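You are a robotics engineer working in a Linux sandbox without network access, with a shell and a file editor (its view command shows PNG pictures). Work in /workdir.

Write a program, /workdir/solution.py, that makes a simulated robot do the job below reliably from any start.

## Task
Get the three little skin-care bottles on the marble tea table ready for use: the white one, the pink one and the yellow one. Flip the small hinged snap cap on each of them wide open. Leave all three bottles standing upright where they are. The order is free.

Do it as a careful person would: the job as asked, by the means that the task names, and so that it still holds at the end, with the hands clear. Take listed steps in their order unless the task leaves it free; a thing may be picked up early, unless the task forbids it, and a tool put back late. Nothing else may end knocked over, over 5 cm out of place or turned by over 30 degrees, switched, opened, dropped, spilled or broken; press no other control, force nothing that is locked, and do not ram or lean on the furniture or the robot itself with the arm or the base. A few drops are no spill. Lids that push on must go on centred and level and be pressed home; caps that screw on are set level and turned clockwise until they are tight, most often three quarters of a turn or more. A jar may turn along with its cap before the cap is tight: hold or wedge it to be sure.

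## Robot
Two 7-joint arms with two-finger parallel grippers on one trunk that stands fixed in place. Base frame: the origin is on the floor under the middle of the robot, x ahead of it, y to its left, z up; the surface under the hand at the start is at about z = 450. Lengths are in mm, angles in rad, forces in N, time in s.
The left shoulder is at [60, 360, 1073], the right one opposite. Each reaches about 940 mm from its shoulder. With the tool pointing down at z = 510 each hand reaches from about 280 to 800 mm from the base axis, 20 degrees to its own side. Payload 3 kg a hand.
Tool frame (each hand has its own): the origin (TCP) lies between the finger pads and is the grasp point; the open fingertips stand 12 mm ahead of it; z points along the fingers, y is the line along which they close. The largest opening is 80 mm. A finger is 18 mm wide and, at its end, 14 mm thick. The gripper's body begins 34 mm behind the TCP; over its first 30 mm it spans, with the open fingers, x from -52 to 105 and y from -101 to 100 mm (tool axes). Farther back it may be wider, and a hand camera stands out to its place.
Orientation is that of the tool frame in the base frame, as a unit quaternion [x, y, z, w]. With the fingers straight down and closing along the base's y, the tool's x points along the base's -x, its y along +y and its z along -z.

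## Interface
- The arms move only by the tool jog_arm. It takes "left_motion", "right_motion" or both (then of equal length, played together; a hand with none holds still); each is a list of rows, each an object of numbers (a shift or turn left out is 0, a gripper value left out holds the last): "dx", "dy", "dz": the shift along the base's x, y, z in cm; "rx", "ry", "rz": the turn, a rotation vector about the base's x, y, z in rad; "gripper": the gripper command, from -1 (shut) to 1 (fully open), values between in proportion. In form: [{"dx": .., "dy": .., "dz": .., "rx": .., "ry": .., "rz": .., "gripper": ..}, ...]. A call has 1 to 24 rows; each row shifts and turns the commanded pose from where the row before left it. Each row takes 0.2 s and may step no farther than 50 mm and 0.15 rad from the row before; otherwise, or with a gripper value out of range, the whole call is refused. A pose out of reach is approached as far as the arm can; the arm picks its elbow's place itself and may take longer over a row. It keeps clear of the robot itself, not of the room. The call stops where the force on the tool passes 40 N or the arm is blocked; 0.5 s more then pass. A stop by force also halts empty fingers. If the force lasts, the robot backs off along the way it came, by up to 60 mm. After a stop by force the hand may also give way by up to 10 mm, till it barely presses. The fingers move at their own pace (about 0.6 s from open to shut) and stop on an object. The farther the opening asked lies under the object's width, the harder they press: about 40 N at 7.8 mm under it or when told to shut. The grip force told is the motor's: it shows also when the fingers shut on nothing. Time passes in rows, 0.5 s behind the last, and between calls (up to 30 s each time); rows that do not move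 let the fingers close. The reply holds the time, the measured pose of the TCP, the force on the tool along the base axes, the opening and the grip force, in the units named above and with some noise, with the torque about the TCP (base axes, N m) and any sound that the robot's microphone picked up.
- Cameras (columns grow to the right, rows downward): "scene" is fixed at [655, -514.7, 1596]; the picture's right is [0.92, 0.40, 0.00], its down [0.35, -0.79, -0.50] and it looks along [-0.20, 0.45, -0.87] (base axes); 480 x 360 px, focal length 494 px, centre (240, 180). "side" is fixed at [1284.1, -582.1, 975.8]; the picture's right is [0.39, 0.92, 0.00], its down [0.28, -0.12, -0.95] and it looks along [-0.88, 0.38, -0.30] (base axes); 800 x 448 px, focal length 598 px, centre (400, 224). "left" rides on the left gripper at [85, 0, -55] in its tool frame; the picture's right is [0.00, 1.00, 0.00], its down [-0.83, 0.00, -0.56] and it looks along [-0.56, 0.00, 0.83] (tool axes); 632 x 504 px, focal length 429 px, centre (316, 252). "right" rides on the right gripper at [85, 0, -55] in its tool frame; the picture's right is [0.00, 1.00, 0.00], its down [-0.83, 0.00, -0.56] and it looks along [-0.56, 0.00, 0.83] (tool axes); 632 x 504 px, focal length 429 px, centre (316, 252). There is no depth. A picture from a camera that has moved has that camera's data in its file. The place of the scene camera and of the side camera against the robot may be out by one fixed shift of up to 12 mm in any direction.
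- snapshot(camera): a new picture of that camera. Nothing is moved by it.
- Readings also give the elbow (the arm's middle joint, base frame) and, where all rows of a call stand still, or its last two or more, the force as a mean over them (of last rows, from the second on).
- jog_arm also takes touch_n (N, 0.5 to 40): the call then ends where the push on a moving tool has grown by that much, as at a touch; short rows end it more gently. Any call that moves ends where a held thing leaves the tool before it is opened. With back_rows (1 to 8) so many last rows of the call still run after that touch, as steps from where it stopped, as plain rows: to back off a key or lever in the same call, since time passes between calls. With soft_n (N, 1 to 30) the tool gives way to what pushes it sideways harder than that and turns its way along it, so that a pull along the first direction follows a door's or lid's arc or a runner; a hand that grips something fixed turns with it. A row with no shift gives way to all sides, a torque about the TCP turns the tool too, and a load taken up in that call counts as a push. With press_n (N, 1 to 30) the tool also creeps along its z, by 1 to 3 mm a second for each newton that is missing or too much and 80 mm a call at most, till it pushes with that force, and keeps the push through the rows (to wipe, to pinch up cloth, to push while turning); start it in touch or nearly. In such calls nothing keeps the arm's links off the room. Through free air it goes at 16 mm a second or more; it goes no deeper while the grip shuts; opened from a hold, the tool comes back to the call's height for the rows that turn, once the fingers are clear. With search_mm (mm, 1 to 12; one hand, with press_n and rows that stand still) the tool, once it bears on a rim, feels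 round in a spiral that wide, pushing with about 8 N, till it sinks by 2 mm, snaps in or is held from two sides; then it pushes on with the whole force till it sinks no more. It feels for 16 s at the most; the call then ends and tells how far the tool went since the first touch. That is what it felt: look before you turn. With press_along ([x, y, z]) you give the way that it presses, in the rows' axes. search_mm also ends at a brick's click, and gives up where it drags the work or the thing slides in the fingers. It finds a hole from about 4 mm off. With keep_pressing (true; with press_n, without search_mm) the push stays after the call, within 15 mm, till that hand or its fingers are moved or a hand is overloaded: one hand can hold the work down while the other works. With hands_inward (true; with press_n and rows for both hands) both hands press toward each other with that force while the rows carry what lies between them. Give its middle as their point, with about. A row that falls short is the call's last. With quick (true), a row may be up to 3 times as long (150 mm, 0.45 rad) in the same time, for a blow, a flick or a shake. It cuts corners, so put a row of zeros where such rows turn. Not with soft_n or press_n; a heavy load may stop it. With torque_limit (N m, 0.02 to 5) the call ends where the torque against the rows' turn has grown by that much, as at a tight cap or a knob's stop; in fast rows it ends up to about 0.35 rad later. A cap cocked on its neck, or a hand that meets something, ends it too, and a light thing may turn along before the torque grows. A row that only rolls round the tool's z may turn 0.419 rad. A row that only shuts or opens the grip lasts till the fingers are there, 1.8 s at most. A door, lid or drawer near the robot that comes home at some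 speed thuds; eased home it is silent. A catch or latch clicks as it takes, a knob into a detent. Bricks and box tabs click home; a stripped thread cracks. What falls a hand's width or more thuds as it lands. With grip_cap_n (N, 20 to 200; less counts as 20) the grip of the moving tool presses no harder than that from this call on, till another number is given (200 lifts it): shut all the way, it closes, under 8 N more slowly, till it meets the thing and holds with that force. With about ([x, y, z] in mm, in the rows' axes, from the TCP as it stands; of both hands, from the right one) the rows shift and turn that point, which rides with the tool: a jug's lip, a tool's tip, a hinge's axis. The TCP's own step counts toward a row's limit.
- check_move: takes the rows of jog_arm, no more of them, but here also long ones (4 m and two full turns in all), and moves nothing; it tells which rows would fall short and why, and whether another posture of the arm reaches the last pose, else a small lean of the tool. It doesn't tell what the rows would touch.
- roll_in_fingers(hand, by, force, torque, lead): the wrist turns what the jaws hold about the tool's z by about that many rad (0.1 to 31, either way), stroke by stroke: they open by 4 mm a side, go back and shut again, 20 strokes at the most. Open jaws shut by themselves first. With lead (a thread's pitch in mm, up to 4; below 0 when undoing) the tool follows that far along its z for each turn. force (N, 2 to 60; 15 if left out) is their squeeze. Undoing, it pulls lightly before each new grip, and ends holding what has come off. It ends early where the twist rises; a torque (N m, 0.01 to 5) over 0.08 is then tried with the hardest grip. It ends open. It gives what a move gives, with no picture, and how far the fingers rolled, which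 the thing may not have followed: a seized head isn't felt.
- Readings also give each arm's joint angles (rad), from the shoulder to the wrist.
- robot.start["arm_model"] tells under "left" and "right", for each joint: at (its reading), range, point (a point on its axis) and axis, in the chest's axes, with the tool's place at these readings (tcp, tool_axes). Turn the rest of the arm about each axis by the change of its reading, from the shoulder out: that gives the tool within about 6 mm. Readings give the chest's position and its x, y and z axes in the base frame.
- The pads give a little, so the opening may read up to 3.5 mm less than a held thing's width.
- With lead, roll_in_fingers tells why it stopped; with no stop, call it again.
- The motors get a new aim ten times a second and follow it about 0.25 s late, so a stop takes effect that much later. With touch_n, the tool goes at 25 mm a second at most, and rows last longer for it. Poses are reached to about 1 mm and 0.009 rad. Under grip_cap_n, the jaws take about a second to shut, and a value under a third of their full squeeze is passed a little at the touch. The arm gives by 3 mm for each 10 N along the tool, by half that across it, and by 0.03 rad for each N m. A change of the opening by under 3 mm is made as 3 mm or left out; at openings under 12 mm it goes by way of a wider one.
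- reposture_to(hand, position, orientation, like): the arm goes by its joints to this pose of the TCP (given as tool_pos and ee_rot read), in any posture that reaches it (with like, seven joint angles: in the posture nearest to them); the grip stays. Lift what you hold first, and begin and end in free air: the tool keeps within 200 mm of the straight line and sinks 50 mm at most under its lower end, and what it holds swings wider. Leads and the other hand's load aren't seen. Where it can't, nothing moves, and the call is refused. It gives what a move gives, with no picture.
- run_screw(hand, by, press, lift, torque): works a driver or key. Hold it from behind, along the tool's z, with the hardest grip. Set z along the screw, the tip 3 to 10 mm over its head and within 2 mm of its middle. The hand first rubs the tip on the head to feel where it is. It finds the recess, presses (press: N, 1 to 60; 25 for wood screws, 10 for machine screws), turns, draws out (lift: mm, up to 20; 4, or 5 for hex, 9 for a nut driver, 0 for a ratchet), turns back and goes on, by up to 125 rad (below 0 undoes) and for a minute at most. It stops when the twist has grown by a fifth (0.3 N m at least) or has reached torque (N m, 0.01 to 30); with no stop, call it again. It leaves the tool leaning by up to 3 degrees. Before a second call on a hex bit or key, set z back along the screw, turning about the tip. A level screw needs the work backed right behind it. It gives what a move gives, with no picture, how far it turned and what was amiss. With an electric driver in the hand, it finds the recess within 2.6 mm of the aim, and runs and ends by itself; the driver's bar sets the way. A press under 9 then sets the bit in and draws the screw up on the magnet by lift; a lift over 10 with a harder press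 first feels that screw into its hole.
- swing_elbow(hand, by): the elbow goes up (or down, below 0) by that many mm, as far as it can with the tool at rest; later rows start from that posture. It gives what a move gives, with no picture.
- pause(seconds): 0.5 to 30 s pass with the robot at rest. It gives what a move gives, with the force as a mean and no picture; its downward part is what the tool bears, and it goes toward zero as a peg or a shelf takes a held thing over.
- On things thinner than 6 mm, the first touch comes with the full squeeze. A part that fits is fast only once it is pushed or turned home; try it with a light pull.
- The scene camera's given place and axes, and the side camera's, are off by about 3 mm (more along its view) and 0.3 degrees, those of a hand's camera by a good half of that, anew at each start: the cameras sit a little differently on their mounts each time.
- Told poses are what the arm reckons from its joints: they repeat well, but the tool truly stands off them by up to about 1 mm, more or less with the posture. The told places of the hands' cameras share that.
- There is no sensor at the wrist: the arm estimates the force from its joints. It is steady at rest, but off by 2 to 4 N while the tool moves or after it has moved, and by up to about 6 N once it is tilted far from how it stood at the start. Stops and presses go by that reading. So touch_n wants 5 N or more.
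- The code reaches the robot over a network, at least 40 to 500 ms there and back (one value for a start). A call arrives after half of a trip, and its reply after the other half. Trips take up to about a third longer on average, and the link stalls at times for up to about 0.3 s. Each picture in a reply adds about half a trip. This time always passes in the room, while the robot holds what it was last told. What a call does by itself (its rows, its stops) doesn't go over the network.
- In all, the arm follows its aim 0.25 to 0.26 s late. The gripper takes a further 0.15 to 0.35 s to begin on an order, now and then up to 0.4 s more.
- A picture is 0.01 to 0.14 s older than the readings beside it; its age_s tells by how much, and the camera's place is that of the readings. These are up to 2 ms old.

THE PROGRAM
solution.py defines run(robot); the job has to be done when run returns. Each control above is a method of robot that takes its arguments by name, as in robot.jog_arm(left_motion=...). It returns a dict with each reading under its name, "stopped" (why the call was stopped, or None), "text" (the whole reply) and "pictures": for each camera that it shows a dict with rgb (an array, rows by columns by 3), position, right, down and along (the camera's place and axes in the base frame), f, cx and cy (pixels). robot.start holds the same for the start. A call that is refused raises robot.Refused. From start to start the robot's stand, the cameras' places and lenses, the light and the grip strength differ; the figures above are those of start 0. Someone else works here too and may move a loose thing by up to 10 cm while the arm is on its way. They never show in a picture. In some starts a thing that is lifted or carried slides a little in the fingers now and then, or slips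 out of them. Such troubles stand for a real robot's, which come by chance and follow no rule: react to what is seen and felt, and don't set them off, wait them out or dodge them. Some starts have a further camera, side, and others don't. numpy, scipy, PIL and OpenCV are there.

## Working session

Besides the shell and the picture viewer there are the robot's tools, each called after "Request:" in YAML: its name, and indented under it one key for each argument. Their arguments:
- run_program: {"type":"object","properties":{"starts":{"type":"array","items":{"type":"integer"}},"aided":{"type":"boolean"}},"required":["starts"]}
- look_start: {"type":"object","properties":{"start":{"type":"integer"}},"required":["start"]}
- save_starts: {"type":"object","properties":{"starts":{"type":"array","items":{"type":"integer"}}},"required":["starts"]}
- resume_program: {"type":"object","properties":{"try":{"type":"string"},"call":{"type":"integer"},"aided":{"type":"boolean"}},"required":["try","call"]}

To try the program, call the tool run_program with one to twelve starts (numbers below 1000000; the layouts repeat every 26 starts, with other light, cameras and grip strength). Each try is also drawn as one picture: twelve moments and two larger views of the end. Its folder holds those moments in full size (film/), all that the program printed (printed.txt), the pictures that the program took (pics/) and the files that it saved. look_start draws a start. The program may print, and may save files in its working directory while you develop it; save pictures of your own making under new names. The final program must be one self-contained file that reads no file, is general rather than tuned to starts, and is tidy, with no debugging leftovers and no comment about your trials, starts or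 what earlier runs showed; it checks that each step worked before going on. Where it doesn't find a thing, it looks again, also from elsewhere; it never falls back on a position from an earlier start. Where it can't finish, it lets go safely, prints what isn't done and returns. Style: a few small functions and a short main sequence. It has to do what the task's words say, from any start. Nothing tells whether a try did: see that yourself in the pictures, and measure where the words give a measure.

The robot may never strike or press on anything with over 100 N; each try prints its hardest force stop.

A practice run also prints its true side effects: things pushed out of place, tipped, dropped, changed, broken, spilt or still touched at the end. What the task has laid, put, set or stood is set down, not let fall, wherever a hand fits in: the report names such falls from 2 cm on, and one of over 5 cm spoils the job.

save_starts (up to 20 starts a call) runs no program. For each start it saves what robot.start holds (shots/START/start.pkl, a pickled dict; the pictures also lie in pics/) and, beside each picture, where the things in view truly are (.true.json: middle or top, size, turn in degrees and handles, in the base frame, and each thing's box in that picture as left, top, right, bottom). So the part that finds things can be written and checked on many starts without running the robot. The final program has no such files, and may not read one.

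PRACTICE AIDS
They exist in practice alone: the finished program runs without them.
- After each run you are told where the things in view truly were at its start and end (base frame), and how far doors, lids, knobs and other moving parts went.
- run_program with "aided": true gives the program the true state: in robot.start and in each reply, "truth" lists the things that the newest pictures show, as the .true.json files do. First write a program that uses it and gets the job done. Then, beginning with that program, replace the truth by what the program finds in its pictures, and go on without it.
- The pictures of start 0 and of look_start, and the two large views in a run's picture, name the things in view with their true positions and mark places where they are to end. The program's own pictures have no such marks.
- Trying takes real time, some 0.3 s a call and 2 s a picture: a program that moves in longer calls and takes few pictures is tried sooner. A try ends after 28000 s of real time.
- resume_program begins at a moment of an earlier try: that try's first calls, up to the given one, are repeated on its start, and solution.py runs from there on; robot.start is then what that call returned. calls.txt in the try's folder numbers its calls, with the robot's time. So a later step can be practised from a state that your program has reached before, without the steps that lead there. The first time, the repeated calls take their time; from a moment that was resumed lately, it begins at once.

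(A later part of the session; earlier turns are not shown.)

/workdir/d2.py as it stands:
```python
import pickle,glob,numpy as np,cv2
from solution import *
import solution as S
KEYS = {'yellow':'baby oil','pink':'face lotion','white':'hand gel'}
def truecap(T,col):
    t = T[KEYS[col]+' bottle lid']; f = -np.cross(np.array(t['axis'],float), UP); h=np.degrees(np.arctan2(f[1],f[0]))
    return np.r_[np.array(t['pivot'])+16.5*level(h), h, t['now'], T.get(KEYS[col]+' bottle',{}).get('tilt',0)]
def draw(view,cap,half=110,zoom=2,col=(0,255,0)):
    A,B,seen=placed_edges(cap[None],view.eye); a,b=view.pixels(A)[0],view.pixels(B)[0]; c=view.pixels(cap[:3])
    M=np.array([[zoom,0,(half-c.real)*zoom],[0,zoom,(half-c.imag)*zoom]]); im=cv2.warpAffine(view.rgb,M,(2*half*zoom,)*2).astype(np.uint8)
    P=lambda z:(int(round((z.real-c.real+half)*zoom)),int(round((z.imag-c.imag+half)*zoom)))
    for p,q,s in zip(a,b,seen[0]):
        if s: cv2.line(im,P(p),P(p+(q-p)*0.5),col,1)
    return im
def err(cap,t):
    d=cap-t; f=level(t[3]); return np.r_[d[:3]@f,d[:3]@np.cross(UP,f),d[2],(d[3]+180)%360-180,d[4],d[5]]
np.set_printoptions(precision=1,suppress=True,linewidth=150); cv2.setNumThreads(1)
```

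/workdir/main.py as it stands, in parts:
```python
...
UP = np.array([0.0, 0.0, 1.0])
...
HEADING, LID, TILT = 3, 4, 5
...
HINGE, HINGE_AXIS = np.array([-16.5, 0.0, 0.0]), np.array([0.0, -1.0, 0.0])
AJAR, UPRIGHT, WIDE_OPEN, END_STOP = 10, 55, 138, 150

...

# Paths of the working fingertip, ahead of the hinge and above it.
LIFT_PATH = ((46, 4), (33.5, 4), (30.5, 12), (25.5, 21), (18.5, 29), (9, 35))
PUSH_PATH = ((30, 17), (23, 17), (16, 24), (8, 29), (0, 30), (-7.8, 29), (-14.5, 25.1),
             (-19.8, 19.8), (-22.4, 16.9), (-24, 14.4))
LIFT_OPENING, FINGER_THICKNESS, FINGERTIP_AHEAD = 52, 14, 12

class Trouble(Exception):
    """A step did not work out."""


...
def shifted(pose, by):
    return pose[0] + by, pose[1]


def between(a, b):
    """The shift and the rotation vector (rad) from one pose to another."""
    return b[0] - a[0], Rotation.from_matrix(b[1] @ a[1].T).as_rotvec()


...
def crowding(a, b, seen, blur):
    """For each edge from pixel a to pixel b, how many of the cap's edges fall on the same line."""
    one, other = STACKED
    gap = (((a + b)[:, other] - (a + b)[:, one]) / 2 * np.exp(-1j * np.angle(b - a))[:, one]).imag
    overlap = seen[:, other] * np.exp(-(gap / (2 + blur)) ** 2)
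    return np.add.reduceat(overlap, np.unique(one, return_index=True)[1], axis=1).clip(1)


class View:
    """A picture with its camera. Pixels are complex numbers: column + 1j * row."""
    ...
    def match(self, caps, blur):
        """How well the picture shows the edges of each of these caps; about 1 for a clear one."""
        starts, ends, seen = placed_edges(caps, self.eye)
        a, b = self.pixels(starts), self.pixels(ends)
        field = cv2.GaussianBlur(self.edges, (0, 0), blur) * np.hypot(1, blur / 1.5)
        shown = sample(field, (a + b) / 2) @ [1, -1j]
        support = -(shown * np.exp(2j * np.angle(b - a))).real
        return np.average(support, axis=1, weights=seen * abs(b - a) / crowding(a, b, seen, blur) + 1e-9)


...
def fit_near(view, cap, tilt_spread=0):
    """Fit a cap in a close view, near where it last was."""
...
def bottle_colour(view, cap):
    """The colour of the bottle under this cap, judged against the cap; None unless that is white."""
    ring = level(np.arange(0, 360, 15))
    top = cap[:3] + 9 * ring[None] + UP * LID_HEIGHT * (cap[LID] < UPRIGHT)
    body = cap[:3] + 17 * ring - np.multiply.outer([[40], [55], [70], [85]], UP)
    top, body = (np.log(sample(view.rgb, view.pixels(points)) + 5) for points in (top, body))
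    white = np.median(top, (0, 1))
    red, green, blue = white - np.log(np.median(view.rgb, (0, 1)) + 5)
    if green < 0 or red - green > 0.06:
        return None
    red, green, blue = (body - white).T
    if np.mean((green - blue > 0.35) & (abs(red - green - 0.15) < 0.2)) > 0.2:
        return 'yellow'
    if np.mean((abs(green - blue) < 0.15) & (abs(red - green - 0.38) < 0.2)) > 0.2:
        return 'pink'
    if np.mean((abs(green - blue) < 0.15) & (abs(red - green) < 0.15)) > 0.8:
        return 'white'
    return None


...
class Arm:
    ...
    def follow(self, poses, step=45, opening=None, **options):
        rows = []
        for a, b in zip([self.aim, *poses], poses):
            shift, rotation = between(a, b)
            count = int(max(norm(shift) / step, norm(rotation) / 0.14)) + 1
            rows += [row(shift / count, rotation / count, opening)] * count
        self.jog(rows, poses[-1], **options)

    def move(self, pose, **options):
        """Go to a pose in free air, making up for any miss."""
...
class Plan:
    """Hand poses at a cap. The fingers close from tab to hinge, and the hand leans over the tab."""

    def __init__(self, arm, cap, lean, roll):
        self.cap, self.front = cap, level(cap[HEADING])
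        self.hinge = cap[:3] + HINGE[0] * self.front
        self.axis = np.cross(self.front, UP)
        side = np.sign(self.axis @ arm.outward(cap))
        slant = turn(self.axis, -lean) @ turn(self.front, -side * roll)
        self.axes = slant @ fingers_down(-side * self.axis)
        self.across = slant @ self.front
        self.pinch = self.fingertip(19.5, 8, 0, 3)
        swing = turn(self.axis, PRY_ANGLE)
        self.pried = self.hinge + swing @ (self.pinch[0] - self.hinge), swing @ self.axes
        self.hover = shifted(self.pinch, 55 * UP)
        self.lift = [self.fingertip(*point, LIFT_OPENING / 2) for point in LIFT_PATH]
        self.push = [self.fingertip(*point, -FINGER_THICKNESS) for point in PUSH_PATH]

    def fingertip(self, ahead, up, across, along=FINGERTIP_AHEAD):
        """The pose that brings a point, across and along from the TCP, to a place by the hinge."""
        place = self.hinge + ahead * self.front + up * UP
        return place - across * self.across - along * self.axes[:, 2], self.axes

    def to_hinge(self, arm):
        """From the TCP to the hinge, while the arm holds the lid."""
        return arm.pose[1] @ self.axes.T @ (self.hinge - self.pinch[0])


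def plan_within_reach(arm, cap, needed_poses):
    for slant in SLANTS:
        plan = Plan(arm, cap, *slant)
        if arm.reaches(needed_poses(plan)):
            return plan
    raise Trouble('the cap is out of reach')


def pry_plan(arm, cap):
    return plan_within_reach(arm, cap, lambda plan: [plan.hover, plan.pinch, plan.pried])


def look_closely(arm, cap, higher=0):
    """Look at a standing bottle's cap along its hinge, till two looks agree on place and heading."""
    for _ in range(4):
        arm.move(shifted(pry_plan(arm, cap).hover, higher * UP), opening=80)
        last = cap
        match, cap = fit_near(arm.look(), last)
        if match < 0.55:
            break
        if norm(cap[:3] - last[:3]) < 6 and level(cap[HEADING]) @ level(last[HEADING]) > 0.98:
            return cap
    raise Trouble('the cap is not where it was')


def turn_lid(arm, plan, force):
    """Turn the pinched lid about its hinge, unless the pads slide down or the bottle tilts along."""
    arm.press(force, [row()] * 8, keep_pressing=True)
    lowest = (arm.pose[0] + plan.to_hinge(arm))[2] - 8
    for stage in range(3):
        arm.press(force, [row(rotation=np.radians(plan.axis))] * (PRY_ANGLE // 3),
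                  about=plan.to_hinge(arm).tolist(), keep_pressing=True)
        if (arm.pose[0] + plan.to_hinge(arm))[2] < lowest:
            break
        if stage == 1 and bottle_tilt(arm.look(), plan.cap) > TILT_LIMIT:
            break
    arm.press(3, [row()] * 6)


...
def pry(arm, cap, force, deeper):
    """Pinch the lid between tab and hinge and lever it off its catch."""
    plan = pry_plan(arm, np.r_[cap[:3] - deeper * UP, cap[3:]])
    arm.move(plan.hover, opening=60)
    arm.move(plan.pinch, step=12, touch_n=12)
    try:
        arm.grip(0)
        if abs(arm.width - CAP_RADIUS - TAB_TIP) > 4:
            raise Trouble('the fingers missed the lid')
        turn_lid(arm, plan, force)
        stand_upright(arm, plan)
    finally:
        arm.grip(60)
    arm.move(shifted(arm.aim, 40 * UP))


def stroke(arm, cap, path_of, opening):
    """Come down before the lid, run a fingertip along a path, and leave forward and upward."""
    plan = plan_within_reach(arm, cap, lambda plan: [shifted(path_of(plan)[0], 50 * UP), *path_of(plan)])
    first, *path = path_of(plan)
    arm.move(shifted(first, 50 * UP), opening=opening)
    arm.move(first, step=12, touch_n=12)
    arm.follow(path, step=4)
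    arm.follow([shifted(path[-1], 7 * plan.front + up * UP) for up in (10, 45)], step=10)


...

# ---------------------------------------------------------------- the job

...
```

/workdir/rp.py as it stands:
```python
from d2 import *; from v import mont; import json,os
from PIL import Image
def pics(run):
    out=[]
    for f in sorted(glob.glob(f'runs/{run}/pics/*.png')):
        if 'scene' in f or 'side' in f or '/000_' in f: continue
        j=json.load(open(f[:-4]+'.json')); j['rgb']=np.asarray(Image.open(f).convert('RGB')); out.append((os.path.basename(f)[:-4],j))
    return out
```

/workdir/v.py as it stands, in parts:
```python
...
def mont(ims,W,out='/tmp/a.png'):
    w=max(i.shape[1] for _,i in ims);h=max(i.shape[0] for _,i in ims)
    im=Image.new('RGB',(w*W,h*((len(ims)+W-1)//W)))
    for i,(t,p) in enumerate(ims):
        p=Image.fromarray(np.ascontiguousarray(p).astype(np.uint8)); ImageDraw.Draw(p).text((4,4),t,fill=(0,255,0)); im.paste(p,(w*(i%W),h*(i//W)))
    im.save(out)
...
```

```bash
cd /workdir && cat > t18.py <<'E'
from rp import *
ims=[]
for run,names,c in (('021_start4',[131,141,144,151,160,170,179,188],[648,-15,590,79,0,0]),('021_start15',[118,122,152,157],[720,-121,590,29,0,0])):
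    P={int(n[:3]):j for n,j in pics(run)}; c=np.array(c,float)
    for n in names:
        v=View(P[n]); m,c=fit_near(v,c); print(run,n,round(m,2),c,v.eye,np.array(P[n]['along'])*100); ims.append((f'{run} {n}',v.rgb))
mont(ims,4)
E
python t18.py
```

```text
021_start4 131 1.0 [651.5 -10.7 592.1  80.4   0.    0. ] [571.7  23.7 709.6] [ 51.6 -31.5 -79.7]
021_start4 141 0.77 [655.3  -8.6 591.1  82.7  12.9   0. ] [570.1   3.7 657.5] [ 57.1  -5.5 -81.9]
021_start4 144 0.76 [652.9 -11.7 591.1  81.   22.2   0. ] [565.8 -10.4 659.3] [ 59.    7.6 -80.4]
021_start4 151 0.99 [655.5  -6.3 590.8  80.   36.9   0. ] [570.8  22.8 710.5] [ 51.6 -30.8 -79.9]
021_start4 160 0.83 [656.1  -6.5 590.6  79.8  53.4   0. ] [574.6  26.6 710.5] [ 51.6 -30.7 -79.9]
021_start4 170 0.82 [655.9  -6.6 590.2  78.2  53.3   0. ] [576.2  26.6 708.5] [ 51.5 -30.8 -80. ]
021_start4 179 0.84 [655.4  -6.2 591.2  78.3  56.6   0. ] [575.8  28.2 709.6] [ 51.  -31.9 -79.9]
021_start4 188 1.08 [654.9  -6.6 591.5  81.3 145.    0. ] [576.8  29.9 709.6] [ 50.6 -32.7 -79.8]
021_start15 118 0.97 [ 726.7 -117.3  591.3   49.3    0.7    0. ] [670.  -44.8 754. ] [ 36.1 -60.2 -71.2]
021_start15 122 1.05 [ 726.8 -117.9  589.5   50.3    1.3    0. ] [666.8 -44.7 697.6] [ 38.3 -58.8 -71.2]
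021_start15 152 1.06 [ 725.5 -118.1  590.9   48.7    7.3    0. ] [668.5 -46.1 753.4] [ 36.6 -59.9 -71.2]
021_start15 157 1.15 [ 725.6 -118.7  589.8   50.4    7.1    0. ] [666.2 -44.6 696.6] [ 37.5 -59.2 -71.3]
```

View /tmp/a.png

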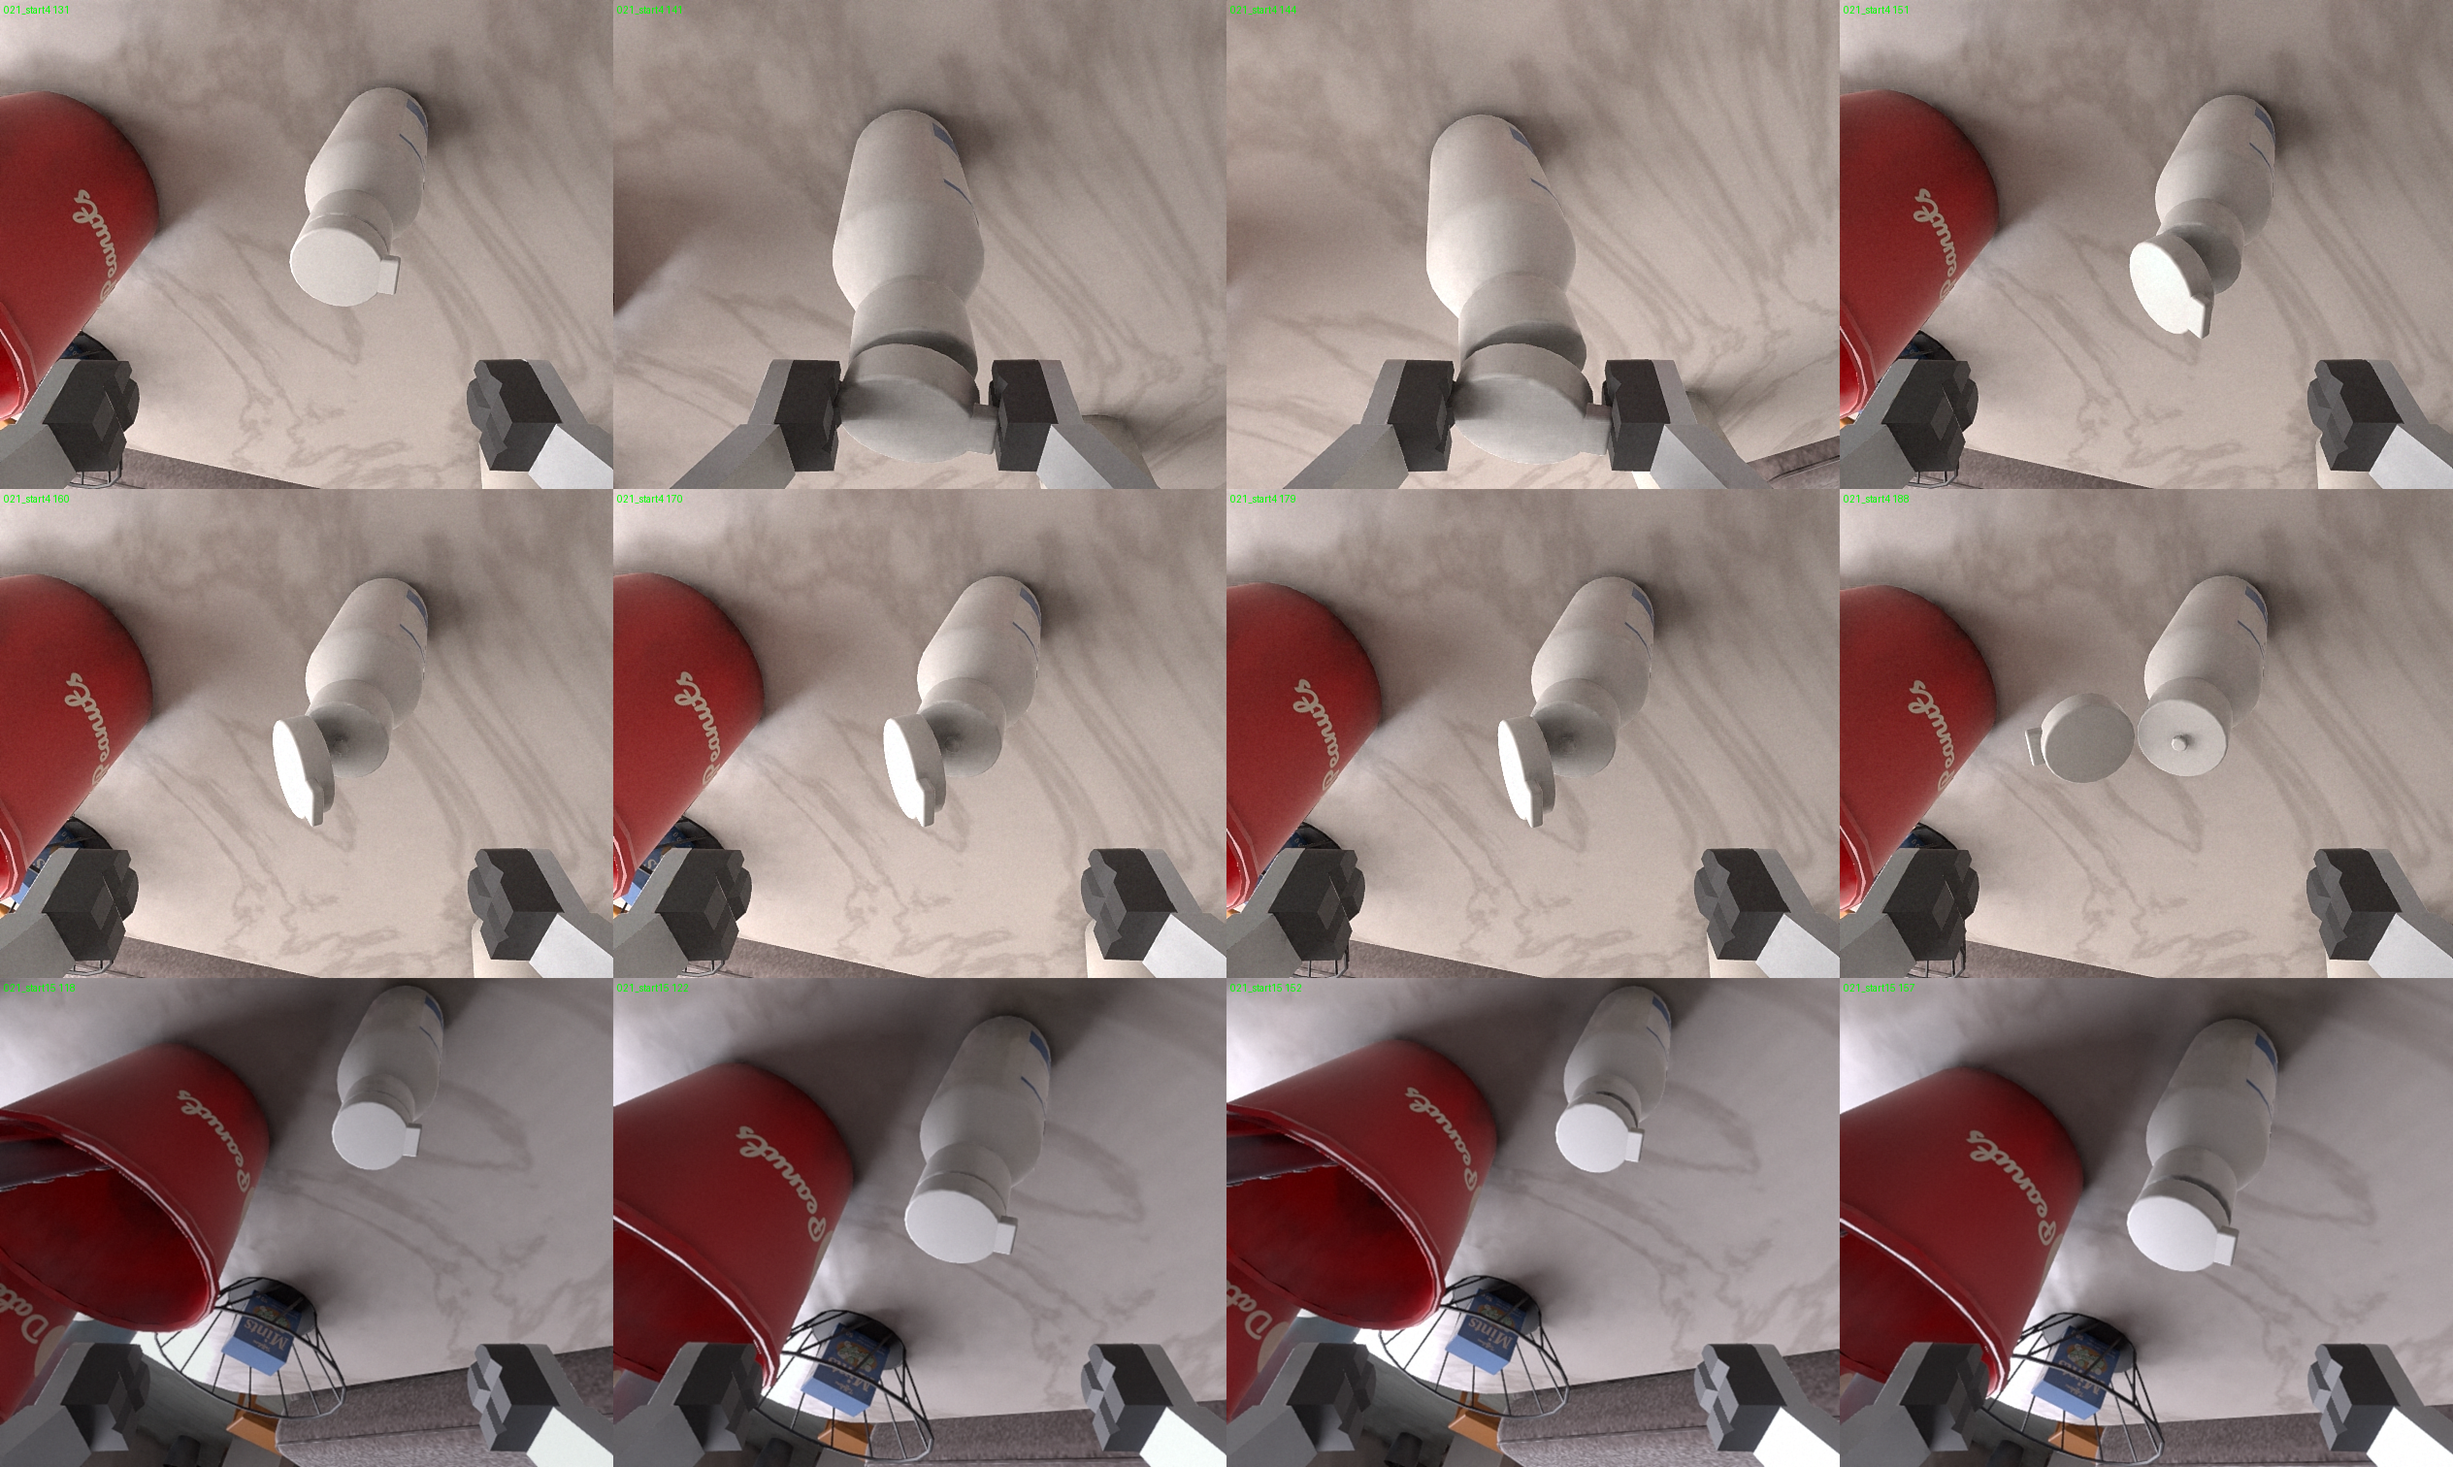

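```bash
cd /workdir && python - <<'E'
s=open('main.py').read()
def rep(a,b):
    global s
    assert s.count(a)==1,a
    s=s.replace(a,b)
rep("= 10, 55, 138, 150","= 10, 45, 138, 150")
rep("""        return np.average(support, axis=1, weights=seen * abs(b - a) / crowding(a, b, seen, blur) + 1e-9)
""","""        weights = seen * abs(b - a) / crowding(a, b, seen, blur)
        return np.average(support, axis=1, weights=weights + 1e-9)
""")
rep('''"""The colour of the bottle under this cap, judged against the cap; None unless that is white."""''',
    '''"""The colour of the bottle, judged against its cap; None unless the cap is white."""''')
rep('''"""Hand poses at a cap. The fingers close from tab to hinge, and the hand leans over the tab."""''',
    '''"""Hand poses at a cap. The fingers close from tab to hinge; the hand leans over the tab."""''')
rep('''"""Look at a standing bottle's cap along its hinge, till two looks agree on place and heading."""''',
    '''"""Look at a cap along its hinge, till two looks agree on its place and heading."""''')
rep('''"""Turn the pinched lid about its hinge, unless the pads slide down or the bottle tilts along."""''',
    '''"""Turn the pinched lid about its hinge, unless the pads slide down or the bottle tilts."""''')
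rep("""    plan = plan_within_reach(arm, cap, lambda plan: [shifted(path_of(plan)[0], 50 * UP), *path_of(plan)])
    first, *path = path_of(plan)
    arm.move(shifted(first, 50 * UP), opening=opening)
""","""    def poses(plan):
        return [shifted(path_of(plan)[0], 50 * UP), *path_of(plan)]

    plan = plan_within_reach(arm, cap, poses)
    above, first, *path = poses(plan)
    arm.move(above, opening=opening)
""")
open('main.py','w').write(s)
E
awk 'length>100{print FILENAME": "FNR": "length}' main.py; python -m pyflakes main.py 2>&1 | head; wc -l main.py
(cat main.py; echo; echo "LIFT_PATH = LIFT_PATH[:5]") > solution.py
```

```text
python3.13: No module named pyflakes
572 main.py
```

Request:
run_program:
  starts: [4,18]
  aided: true

```text
start 4: the program ran to its end; ended at 286 s after 185 calls; force stops 0; side effects: none; picture: runs/022_start4/film.png
truly, at the start (base frame, mm): hand gel bottle lid middle [715.0, -89.0, 593.0], turned to -0.0 degrees (shut 0.0, open 150.0); face lotion bottle lid middle [429.0, 20.0, 593.0], turned to -0.0 degrees (shut 0.0, open 150.0); baby oil bottle lid middle [449.0, 220.0, 583.0], turned to -0.0 degrees (shut 0.0, open 150.0); baby oil bottle middle [450.0, 220.0, 514.0], turned -90.0 degrees; remote control middle [641.0, -243.0, 565.0], turned 145.0 degrees; fruit bowl middle [395.0, -280.0, 509.0], turned 145.0 degrees; mandarin middle [415.0, -240.0, 477.0], turned -80.0 degrees; face lotion bottle middle [430.0, 20.0, 519.0], turned -90.0 degrees; snack tub middle [680.0, -270.0, 530.0], turned 145.0 degrees; mandarin middle [421.0, -316.0, 477.0], turned -130.0 degrees; hand gel bottle middle [715.0, -90.0, 519.0], turned 145.0 degrees; mandarin middle [353.0, -285.0, 477.0], turned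 -180.0 degrees; snack tub middle [665.0, -485.0, 618.0], turned 145.0 degrees; wipes pack middle [900.0, 400.0, 487.0], turned 180.0 degrees
truly, at the end (base frame, mm): hand gel bottle lid middle [697.0, -117.0, 593.0], turned to 149.2 degrees (shut 0.0, open 150.0); face lotion bottle lid middle [464.0, 20.0, 594.0], turned to 145.6 degrees (shut 0.0, open 150.0); baby oil bottle lid middle [483.0, 220.0, 585.0], turned to 144.8 degrees (shut 0.0, open 150.0); snack tub middle [665.0, -485.0, 618.0], turned 145.0 degrees; water flask cap middle [790.0, -600.0, 730.0], turned 145.0 degrees; food tub lid middle [665.0, -485.0, 542.0], turned 145.0 degrees
truly, parts that move: hand gel bottle lid turns from 0 (shut) to 150 (open) degrees: -0 at the start, -0 to 149.2 on the way, 149.2 at the end; face lotion bottle lid turns from 0 (shut) to 150 (open) degrees: -0 at the start, -0 to 145.6 on the way, 145.6 at the end; baby oil bottle lid turns from 0 (shut) to 150 (open) degrees: -0 at the start, -0 to 144.8 on the way, 144.8 at the end
white bottle: right hand to [703. -95.]
  the lid stands at 1 degrees
  the lid stands at 22 degrees
  the lid stands at 49 degrees
  the lid stands at 26 degrees
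  the lid stands at 49 degrees
  the lid stands at 150 degrees
pink bottle: right hand to [428.  16.]
  the lid stands at 0 degrees
  the lid stands at 42 degrees
  the lid stands at 53 degrees
  the lid stands at 145 degrees
yellow bottle: right hand to [450. 223.]
  the lid stands at 0 degrees
  the lid stands at 27 degrees
  the lid stands at 53 degrees
  the lid stands at 144 degrees
All three caps are wide open.

start 18: the program ran to its end; ended at 232 s after 160 calls; force stops 0; side effects: none; picture: runs/022_start18/film.png
truly, at the start (base frame, mm): hand gel bottle lid middle [715.0, -89.0, 593.0], turned to -0.0 degrees (shut 0.0, open 150.0); face lotion bottle lid middle [429.0, 20.0, 593.0], turned to -0.0 degrees (shut 0.0, open 150.0); baby oil bottle lid middle [449.0, 220.0, 583.0], turned to -0.0 degrees (shut 0.0, open 150.0); water flask cap middle [790.0, -600.0, 730.0], turned 145.0 degrees; baby oil bottle middle [450.0, 220.0, 514.0], turned -90.0 degrees; water flask middle [790.0, -600.0, 597.0], turned 145.0 degrees; snack tub middle [665.0, -485.0, 618.0], turned 145.0 degrees; food tub lid middle [665.0, -485.0, 542.0], turned 145.0 degrees; face lotion bottle middle [430.0, 20.0, 519.0], turned -90.0 degrees; food tub middle [665.0, -485.0, 497.0], turned 145.0 degrees
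truly, at the end (base frame, mm): hand gel bottle lid middle [696.0, -118.0, 593.0], turned to 150.0 degrees (shut 0.0, open 150.0); face lotion bottle lid middle [464.0, 20.0, 593.0], turned to 150.0 degrees (shut 0.0, open 150.0); baby oil bottle lid middle [484.0, 220.0, 583.0], turned to 150.0 degrees (shut 0.0, open 150.0); snack tub middle [665.0, -485.0, 618.0], turned 145.0 degrees; water flask cap middle [790.0, -600.0, 730.0], turned 145.0 degrees; food tub lid middle [665.0, -485.0, 542.0], turned 145.0 degrees
truly, parts that move: hand gel bottle lid turns from 0 (shut) to 150 (open) degrees: -0 at the start, -0 to 150 on the way, 150 at the end; face lotion bottle lid turns from 0 (shut) to 150 (open) degrees: -0 at the start, -0 to 150 on the way, 150 at the end; baby oil bottle lid turns from 0 (shut) to 150 (open) degrees: -0 at the start, -0 to 150 on the way, 150 at the end
white bottle: right hand to [704. -91.]
  the lid stands at 1 degrees
  the lid stands at 21 degrees
  the lid stands at 50 degrees
  the lid stands at 149 degrees
pink bottle: right hand to [430.  18.]
  the lid stands at 0 degrees
  the lid stands at 26 degrees
  the lid stands at 56 degrees
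  the lid stands at 150 degrees
yellow bottle: right hand to [452. 224.]
  the lid stands at 0 degrees
  the lid stands at 19 degrees
  the lid stands at 56 degrees
  the lid stands at 150 degrees
All three caps are wide open.
```

```bash
cd /workdir && cp main.py solution.py; cat sim2d.py; sed -n 28,70p runs/022_start4/calls.txt | tr '\n' ';'; ls runs/022_start4/pics | grep png | tr '\n' ' '; ls runs/022_start4/film
```

```text
import numpy as np
LID=np.array([[0.5,0],[32.5,0],[32.5,6],[38.5,6],[38.5,10],[0.5,10]])
def rot(t): c,s=np.cos(t),np.sin(t); return np.array([[c,-s],[s,c]])
def contact(th,hx,P,lam,L=18):
    """deepest contact: returns depth, point, normal (onto lid)"""
    u=np.array([np.sin(lam),np.cos(lam)]); n=np.array([-np.cos(lam),np.sin(lam)])
    R=rot(th); V=LID@R.T+[hx,0]; best=(-9,None,None)
    for v in V[[1,3,4]]:
        s=(v-P)@u; d=-(v-P)@n
        if 0<s<L and -9<d<14:
            c=(d,v,n) if d<s else (s,v,-u)
            if c[0]>best[0]: best=c
    for C in (P,P+u*L):
        x,y=R.T@(C-[hx,0])
        if 0<x<32.5 and 0<y<10:
            c=(y,C,R@[0,1]) if y<32.5-x else (32.5-x,C,R@[-1,0])
            if c[0]>best[0]: best=c
        elif 32.5<=x<38.5 and 6<y<10:
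            c=(y-6,C,R@[0,1]) if y-6<38.5-x else (38.5-x,C,R@[-1,0])
            if c[0]>best[0]: best=c
    return best
def sim(path,th,lam,mu=2.0):
    th=np.radians(th); hx=0; worst=0
    pts=np.concatenate([np.linspace(a,b,max(2,int(np.linalg.norm(b-a)/0.05)),endpoint=False) for a,b in zip(path,path[1:])])
    for P0,P in zip(pts,pts[1:]):
        v=P-P0
        for _ in range(3):
            d,c,n=contact(th,hx,P,lam)
            if d<=1e-4: break
            r=c-[hx,0]; t=np.array([-r[1],r[0]]); tan=np.array([n[1],-n[0]])
            dth=d/(t@n) if t@n>1 else None
            ok=False
            if dth is not None:
                slip=(v-dth*t)@tan; F=n+mu*np.sign(slip)*tan
                ok=F@t/np.linalg.norm(F)>4
            if ok: th+=dth; hx=min(0,hx+0.01) if hx<0 else hx
            else:
                if abs(t[1])>3:
                    dth=max(v[1]/t[1],0); th+=dth
                    d2=contact(th,hx,P,lam)[0]; hx-=max(d2,0)/max(-n[0],.3)
                else: hx-=d
        worst=max(worst,-hx)
        if worst>12: break
    return np.degrees(th),worst
def polar(a,r): a=np.radians(a); return np.array([r*np.cos(a),r*np.sin(a)])
def table(name,path,lam=14):
    print(name)
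    for th0 in (12,20,30,45):
        out=[]
        for ex in (-2.5,0,2.5):
            for ez in (-2.5,0,2.5):
                t,w=sim([p+[ex,ez] for p in path],th0,np.radians(lam)); out.append('%3.0f/%4.1f'%(t,w))
        print('  th0',th0,' '.join(out))
if __name__=='__main__':
    old=[polar(t,np.interp(t,[20,50,90,150],[38,34,33,29]))-[0,np.interp(t,[20,60,120],[3,5,0])] for t in range(22,90,6)]
    table('old',[old[0]+[8,0]]+old)
    for nm,pp in dict(A=[(42,3),(32,3),(29,11),(24,20),(17,28),(8,34)],
                   B=[(44,5),(33,5),(30,13),(25,22),(18,30),(9,36)],
                   C=[(44,2),(31,2),(28,10),(23,19),(16,27),(7,33)],
                   D=[(44,4),(34,4),(31,12),(26,21),(19,29),(10,35)]).items():
        table(nm,[np.array(p,float) for p in pp])
28 42.0 s jog_arm;29 44.5 s jog_arm;30 44.7 s snapshot;31 48.8 s jog_arm;32 50.7 s jog_arm;33 50.9 s snapshot;34 54.6 s jog_arm;35 55.5 s jog_arm;36 56.5 s jog_arm;37 56.7 s check_move;38 58.3 s jog_arm;39 58.5 s snapshot;40 59.6 s check_move;41 59.8 s check_move;42 61.2 s jog_arm;43 64.0 s jog_arm;44 67.3 s jog_arm;45 69.2 s jog_arm;46 69.4 s check_move;47 69.5 s check_move;48 71.0 s jog_arm;49 71.2 s snapshot;50 72.3 s check_move;51 72.5 s check_move;52 72.7 s check_move;53 74.2 s jog_arm;54 76.9 s jog_arm;55 81.4 s jog_arm;56 83.3 s jog_arm;57 83.5 s check_move;58 83.8 s check_move;59 85.2 s jog_arm;60 85.4 s snapshot;61 86.5 s check_move;62 86.7 s check_move;63 88.1 s jog_arm;64 90.8 s jog_arm;65 94.3 s jog_arm;66 96.2 s jog_arm;67 96.4 s check_move;68 96.6 s check_move;69 98.1 s jog_arm;70 98.3 s snapshot;000_left.png 000_right.png 000_scene.png 000_side.png 006_right.png 011_right.png 013_right.png 019_right.png 022_right.png 027_right.png 037_right.png 041_right.png 048_right.png 060_right.png 073_right.png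 085_right.png 098_right.png 102_right.png 107_right.png 109_right.png 113_right.png 116_right.png 120_right.png 129_right.png 133_right.png 140_right.png 149_right.png 158_right.png 161_right.png 166_right.png 168_right.png 172_right.png 175_right.png 178_right.png 187_right.png 191_right.png 197_right.png 206_right.png 215_right.png 00_0s.png
01_17s.png
02_35s.png
03_55s.png
04_72s.png
05_94s.png
06_115s.png
07_141s.png
08_170s.png
09_205s.png
10_244s.png
11_286s.png
```

```bash
cd /workdir && cat > t19.py <<'E'
from rp import *
ims=[]
for run,names,c in (('022_start4',[27,48,60,73,85,98],[715,-90,590,55,0,0]),):
    P={int(n[:3]):j for n,j in pics(run)}; c=np.array(c,float)
    for n in names:
        v=View(P[n]); m,c=fit_near(v,c); print(run,n,round(m,2),c,v.eye,np.array(P[n]['along'])*100); ims.append((f'{run} {n}',draw(v,c,half=130,zoom=2)))
mont(ims,3)
E
python t19.py
```

```text
022_start4 27 0.89 [710.2 -85.8 591.4  55.6   0.8   0. ] [644.2 -20.6 698.5] [ 44.  -54.4 -71.5]
022_start4 48 1.03 [712.2 -85.3 591.   56.3  22.7   0. ] [650.  -22.1 708.2] [ 34.7 -49.7 -79.5]
022_start4 60 0.84 [711.5 -85.2 590.6  53.8  48.9   0. ] [643.7 -20.7 697.7] [ 45.  -53.6 -71.4]
022_start4 73 0.99 [711.6 -85.1 590.8  55.1  25.9   0. ] [645.  -19.7 696.7] [ 43.7 -55.  -71.2]
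022_start4 85 0.82 [711.7 -85.5 590.1  56.   49.7   0. ] [643.1 -19.7 697.7] [ 44.7 -54.2 -71.2]
022_start4 98 1.13 [711.1 -85.1 591.   57.3 149.7   0. ] [644.3 -20.9 696.4] [ 44.8 -54.3 -71. ]
```

View /tmp/a.png

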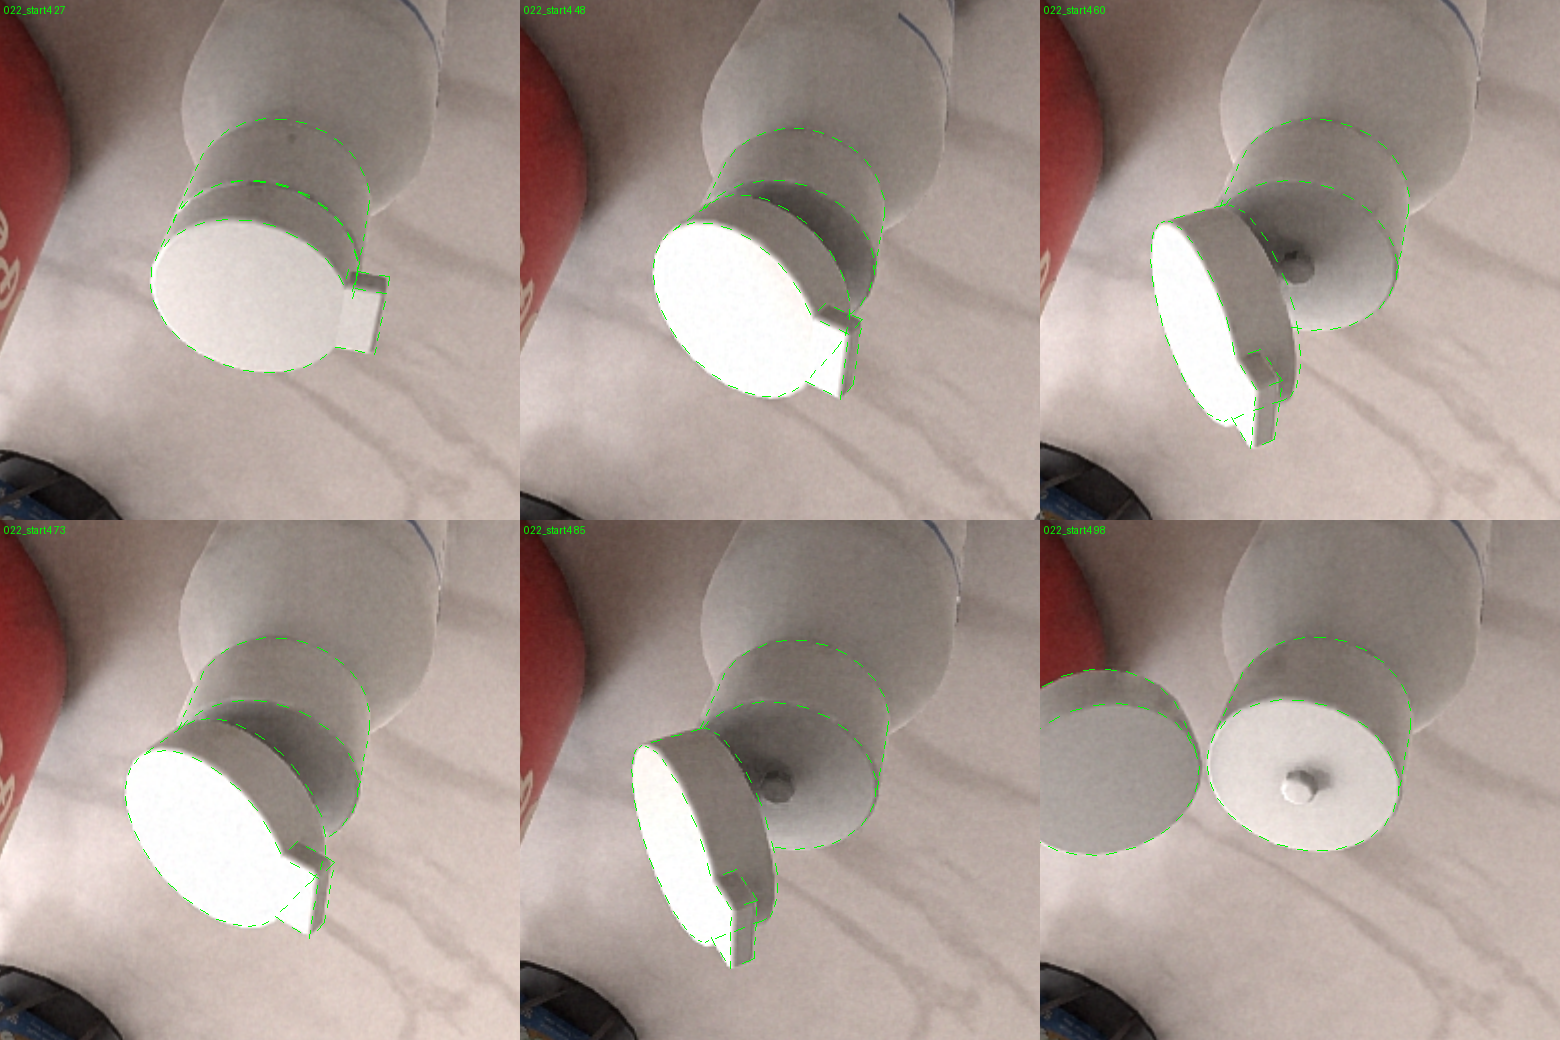

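```bash
cd /workdir && for r in runs/01[789]_*; do echo $r $(grep -o 'stands at [0-9]*' $r/printed.txt | awk '{printf $3" "}'); done
python - <<'E'
s=open('main.py').read()
def rep(a,b):
    global s
    assert s.count(a)==1,a
    s=s.replace(a,b)
rep("= 10, 45, 138, 150","= 10, 55, 138, 150")
rep(s[s.index("# Paths of the working fingertip"):s.index("class Trouble")],
'''# A stroke: the fingers' opening, how far their working edge lies across from the TCP, and the
# path of that edge, ahead of the hinge and above it.
LIFT = 52, 26, ((46, 4), (33.5, 4), (30.5, 12), (25.5, 21), (18.5, 29), (9, 35))
PUSH = 0, -14, ((30, 17), (23, 17), (16, 24), (8, 29), (0, 30), (-7.8, 29), (-14.5, 25.1),
                (-19.8, 19.8), (-22.4, 16.9), (-24, 14.4))
FINGERTIP_AHEAD, REPEAT_DEEPER = 12, 3


''')
rep('''        self.lift = [self.fingertip(*point, LIFT_OPENING / 2) for point in LIFT_PATH]
        self.push = [self.fingertip(*point, -FINGER_THICKNESS) for point in PUSH_PATH]
''','')
rep('''def between(a, b):''','''def lowered(cap, by):
    return np.r_[cap[:3] - by * UP, cap[3:]]


def between(a, b):''')
rep("pry_plan(arm, np.r_[cap[:3] - deeper * UP, cap[3:]])","pry_plan(arm, lowered(cap, deeper))")
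rep(s[s.index("def stroke(arm"):s.index("# ---------------------------------------------------------------- the job")],
'''def stroke(arm, cap, opening, edge, path):
    """Come down before the lid, run a fingertip along a path, and leave forward and upward."""
    def poses(plan):
        on_path = [plan.fingertip(*point, edge) for point in path]
        return [shifted(on_path[0], 50 * UP), *on_path]

    plan = plan_within_reach(arm, cap, poses)
    above, first, *rest = poses(plan)
    arm.move(above, opening=opening)
    arm.move(first, step=12, touch_n=12)
    arm.follow(rest, step=4)
    arm.follow([shifted(rest[-1], 7 * plan.front + up * UP) for up in (10, 45)], step=10)


def open_cap(arm, cap, pries):
    """Look, and make the stroke that the lid's angle calls for, till the lid is wide open."""
    made = set()
    for _ in range(8):
        cap = look_closely(arm, cap)
        print(f'  the lid stands at {cap[LID]:.0f} degrees')
        if cap[LID] >= WIDE_OPEN:
            return True
        if cap[LID] >= AJAR:
            kind = PUSH if cap[LID] >= UPRIGHT else LIFT
            stroke(arm, lowered(cap, REPEAT_DEEPER if kind in made else 0), *kind)
            made.add(kind)
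        elif pries:
            pry(arm, cap, *pries.pop(0))
        else:
            break
    return False


''')
open('main.py','w').write(s)
E
awk 'length>100{print FILENAME": "FNR": "length}' main.py
cat > dev3.py <<'E'

# ---- dev: strokes run too high
_st=stroke
def stroke(arm,cap,*a):
    _st(arm,lowered(cap,-2.5),*a)
E
cat main.py dev3.py > solution.py; python -c "import solution"
```

```text
runs/017_start100 0 22 66 149 0 6 31 66 147 1 23 69 149
runs/017_start101 0 53 68 150 0 42 67 150 2 27 69 147
runs/017_start102 1 0 25 72 150 2 20 70 147 0 24 77 150
runs/018_start103 0 27 65 150 0 27 68 150 1 26 70 149
runs/018_start104 0 26 65 146 0 20 64 147 0 32 65 146
runs/018_start105 0 20 70 150 1 36 67 146 1 27 67 146
runs/018_start106 1 25 65 147 1 32 64 146
runs/018_start107 0 21 69 149 0 27 62 147 0 20 70 149
runs/018_start108 1 28 68 150 0 30 71 149 1 30 75 149
runs/019_start106 0 32 65 150 0 31 67 147 0 29 64 146
runs/019_start109 0 44 67 150 0 29 67 150 0 33 70 150
runs/019_start110 1 20 67 150 0 22 60 145 0 27 66 150
runs/019_start111 1 27 64 150 0 28 61 145 0 27 63 145
runs/019_start112 0 30 69 150 0 28 65 150 0 28 71 150
runs/019_start113 0 25 68 148 0 24 68 145 0 26 68 145
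runs/019_start114 1 27 67 150 0 28 66 146 0 27 58 146
runs/019_start115 0 27 69 150 0 49 61 147 0 28 68 149
```

Request:
run_program:
  starts: [4,15]
  aided: true

```text
start 4: the program ran to its end; ended at 305 s after 192 calls; force stops 0; side effects: none; picture: runs/023_start4/film.png
truly, at the start (base frame, mm): hand gel bottle lid middle [715.0, -89.0, 593.0], turned to -0.0 degrees (shut 0.0, open 150.0); face lotion bottle lid middle [429.0, 20.0, 593.0], turned to -0.0 degrees (shut 0.0, open 150.0); baby oil bottle lid middle [449.0, 220.0, 583.0], turned to -0.0 degrees (shut 0.0, open 150.0); baby oil bottle middle [450.0, 220.0, 514.0], turned -90.0 degrees; remote control middle [641.0, -243.0, 565.0], turned 145.0 degrees; fruit bowl middle [395.0, -280.0, 509.0], turned 145.0 degrees; mandarin middle [415.0, -240.0, 477.0], turned -80.0 degrees; face lotion bottle middle [430.0, 20.0, 519.0], turned -90.0 degrees; snack tub middle [680.0, -270.0, 530.0], turned 145.0 degrees; mandarin middle [421.0, -316.0, 477.0], turned -130.0 degrees; hand gel bottle middle [715.0, -90.0, 519.0], turned 145.0 degrees; mandarin middle [353.0, -285.0, 477.0], turned -180.0 degrees; snack tub middle [665.0, -485.0, 618.0], turned 145.0 degrees; wipes pack middle [900.0, 400.0, 487.0], turned 180.0 degrees
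truly, at the end (base frame, mm): hand gel bottle lid middle [697.0, -117.0, 593.0], turned to 149.9 degrees (shut 0.0, open 150.0); face lotion bottle lid middle [463.0, 20.0, 594.0], turned to 145.5 degrees (shut 0.0, open 150.0); baby oil bottle lid middle [483.0, 220.0, 585.0], turned to 144.3 degrees (shut 0.0, open 150.0); snack tub middle [665.0, -485.0, 618.0], turned 145.0 degrees; water flask cap middle [790.0, -600.0, 730.0], turned 145.0 degrees; food tub lid middle [665.0, -485.0, 542.0], turned 145.0 degrees
truly, parts that move: hand gel bottle lid turns from 0 (shut) to 150 (open) degrees: -0 at the start, -0 to 149.9 on the way, 149.9 at the end; face lotion bottle lid turns from 0 (shut) to 150 (open) degrees: -0 at the start, -0 to 145.5 on the way, 145.5 at the end; baby oil bottle lid turns from 0 (shut) to 150 (open) degrees: -0 at the start, -0 to 144.3 on the way, 144.3 at the end
white bottle: right hand to [704. -95.]
  the lid stands at 1 degrees
  the lid stands at 23 degrees
  the lid stands at 45 degrees
  the lid stands at 61 degrees
  the lid stands at 150 degrees
pink bottle: right hand to [428.  15.]
  the lid stands at 0 degrees
  the lid stands at 25 degrees
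  the lid stands at 50 degrees
  the lid stands at 69 degrees
  the lid stands at 144 degrees
yellow bottle: right hand to [450. 223.]
  the lid stands at 0 degrees
  the lid stands at 26 degrees
  the lid stands at 45 degrees
  the lid stands at 66 degrees
  the lid stands at 145 degrees
All three caps are wide open.

start 15: the program ran to its end; ended at 318 s after 187 calls; force stops 0; side effects: none; picture: runs/023_start15/film.png
truly, at the start (base frame, mm): hand gel bottle lid middle [715.0, -140.0, 593.0], turned to -0.0 degrees (shut 0.0, open 150.0); face lotion bottle lid middle [429.0, -30.0, 593.0], turned to -0.0 degrees (shut 0.0, open 150.0); baby oil bottle lid middle [449.0, 170.0, 583.0], turned to -0.0 degrees (shut 0.0, open 150.0); remote control middle [641.0, -293.0, 565.0], turned 145.0 degrees; snack tub middle [680.0, -320.0, 530.0], turned 145.0 degrees; hand gel bottle middle [715.0, -140.0, 519.0], turned 145.0 degrees; snack tub middle [665.0, -535.0, 618.0], turned 145.0 degrees; food tub lid middle [665.0, -535.0, 542.0], turned 145.0 degrees; mandarin middle [415.0, -290.0, 477.0], turned -80.0 degrees; fruit bowl middle [395.0, -330.0, 509.0], turned 145.0 degrees; face lotion bottle middle [430.0, -30.0, 519.0], turned -90.0 degrees; baby oil bottle middle [450.0, 170.0, 514.0], turned -90.0 degrees; food tub middle [665.0, -535.0, 497.0], turned 145.0 degrees; mandarin middle [353.0, -335.0, 477.0], turned 180.0 degrees; wire bowl middle [910.0, -450.0, 496.0], turned 145.0 degrees; mints box middle [910.0, -450.0, 489.0], turned -160.0 degrees
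truly, at the end (base frame, mm): hand gel bottle lid middle [698.0, -165.0, 593.0], turned to 149.2 degrees (shut 0.0, open 150.0); face lotion bottle lid middle [463.0, -31.0, 595.0], turned to 142.6 degrees (shut 0.0, open 150.0); baby oil bottle lid middle [483.0, 170.0, 585.0], turned to 144.7 degrees (shut 0.0, open 150.0); snack tub middle [665.0, -535.0, 618.0], turned 145.0 degrees; water flask cap middle [790.0, -650.0, 730.0], turned 145.0 degrees; food tub lid middle [665.0, -535.0, 542.0], turned 145.0 degrees; fruit bowl middle [395.0, -330.0, 509.0], turned 145.0 degrees; mandarin middle [421.0, -366.0, 477.0], turned -130.0 degrees; remote control middle [641.0, -293.0, 565.0], turned 145.0 degrees
truly, parts that move: hand gel bottle lid turns from 0 (shut) to 150 (open) degrees: -0 at the start, -0 to 149.2 on the way, 149.2 at the end; face lotion bottle lid turns from 0 (shut) to 150 (open) degrees: -0 at the start, -0 to 142.6 on the way, 142.6 at the end; baby oil bottle lid turns from 0 (shut) to 150 (open) degrees: -0 at the start, -0 to 144.7 on the way, 144.7 at the end
white bottle: right hand to [ 706. -140.]
  the lid stands at 0 degrees
  the lid stands at 28 degrees
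  the lid stands at 37 degrees
  the lid stands at 62 degrees
  the lid stands at 29 degrees
  the lid stands at 60 degrees
  the lid stands at 149 degrees
pink bottle: left hand to [429. -31.]
  the lid stands at 0 degrees
  the lid stands at 25 degrees
  the lid stands at 50 degrees
  the lid stands at 69 degrees
  the lid stands at 143 degrees
yellow bottle: right hand to [451. 172.]
  the lid stands at 0 degrees
  the lid stands at 45 degrees
  the lid stands at 59 degrees
  the lid stands at 144 degrees
All three caps are wide open.
```

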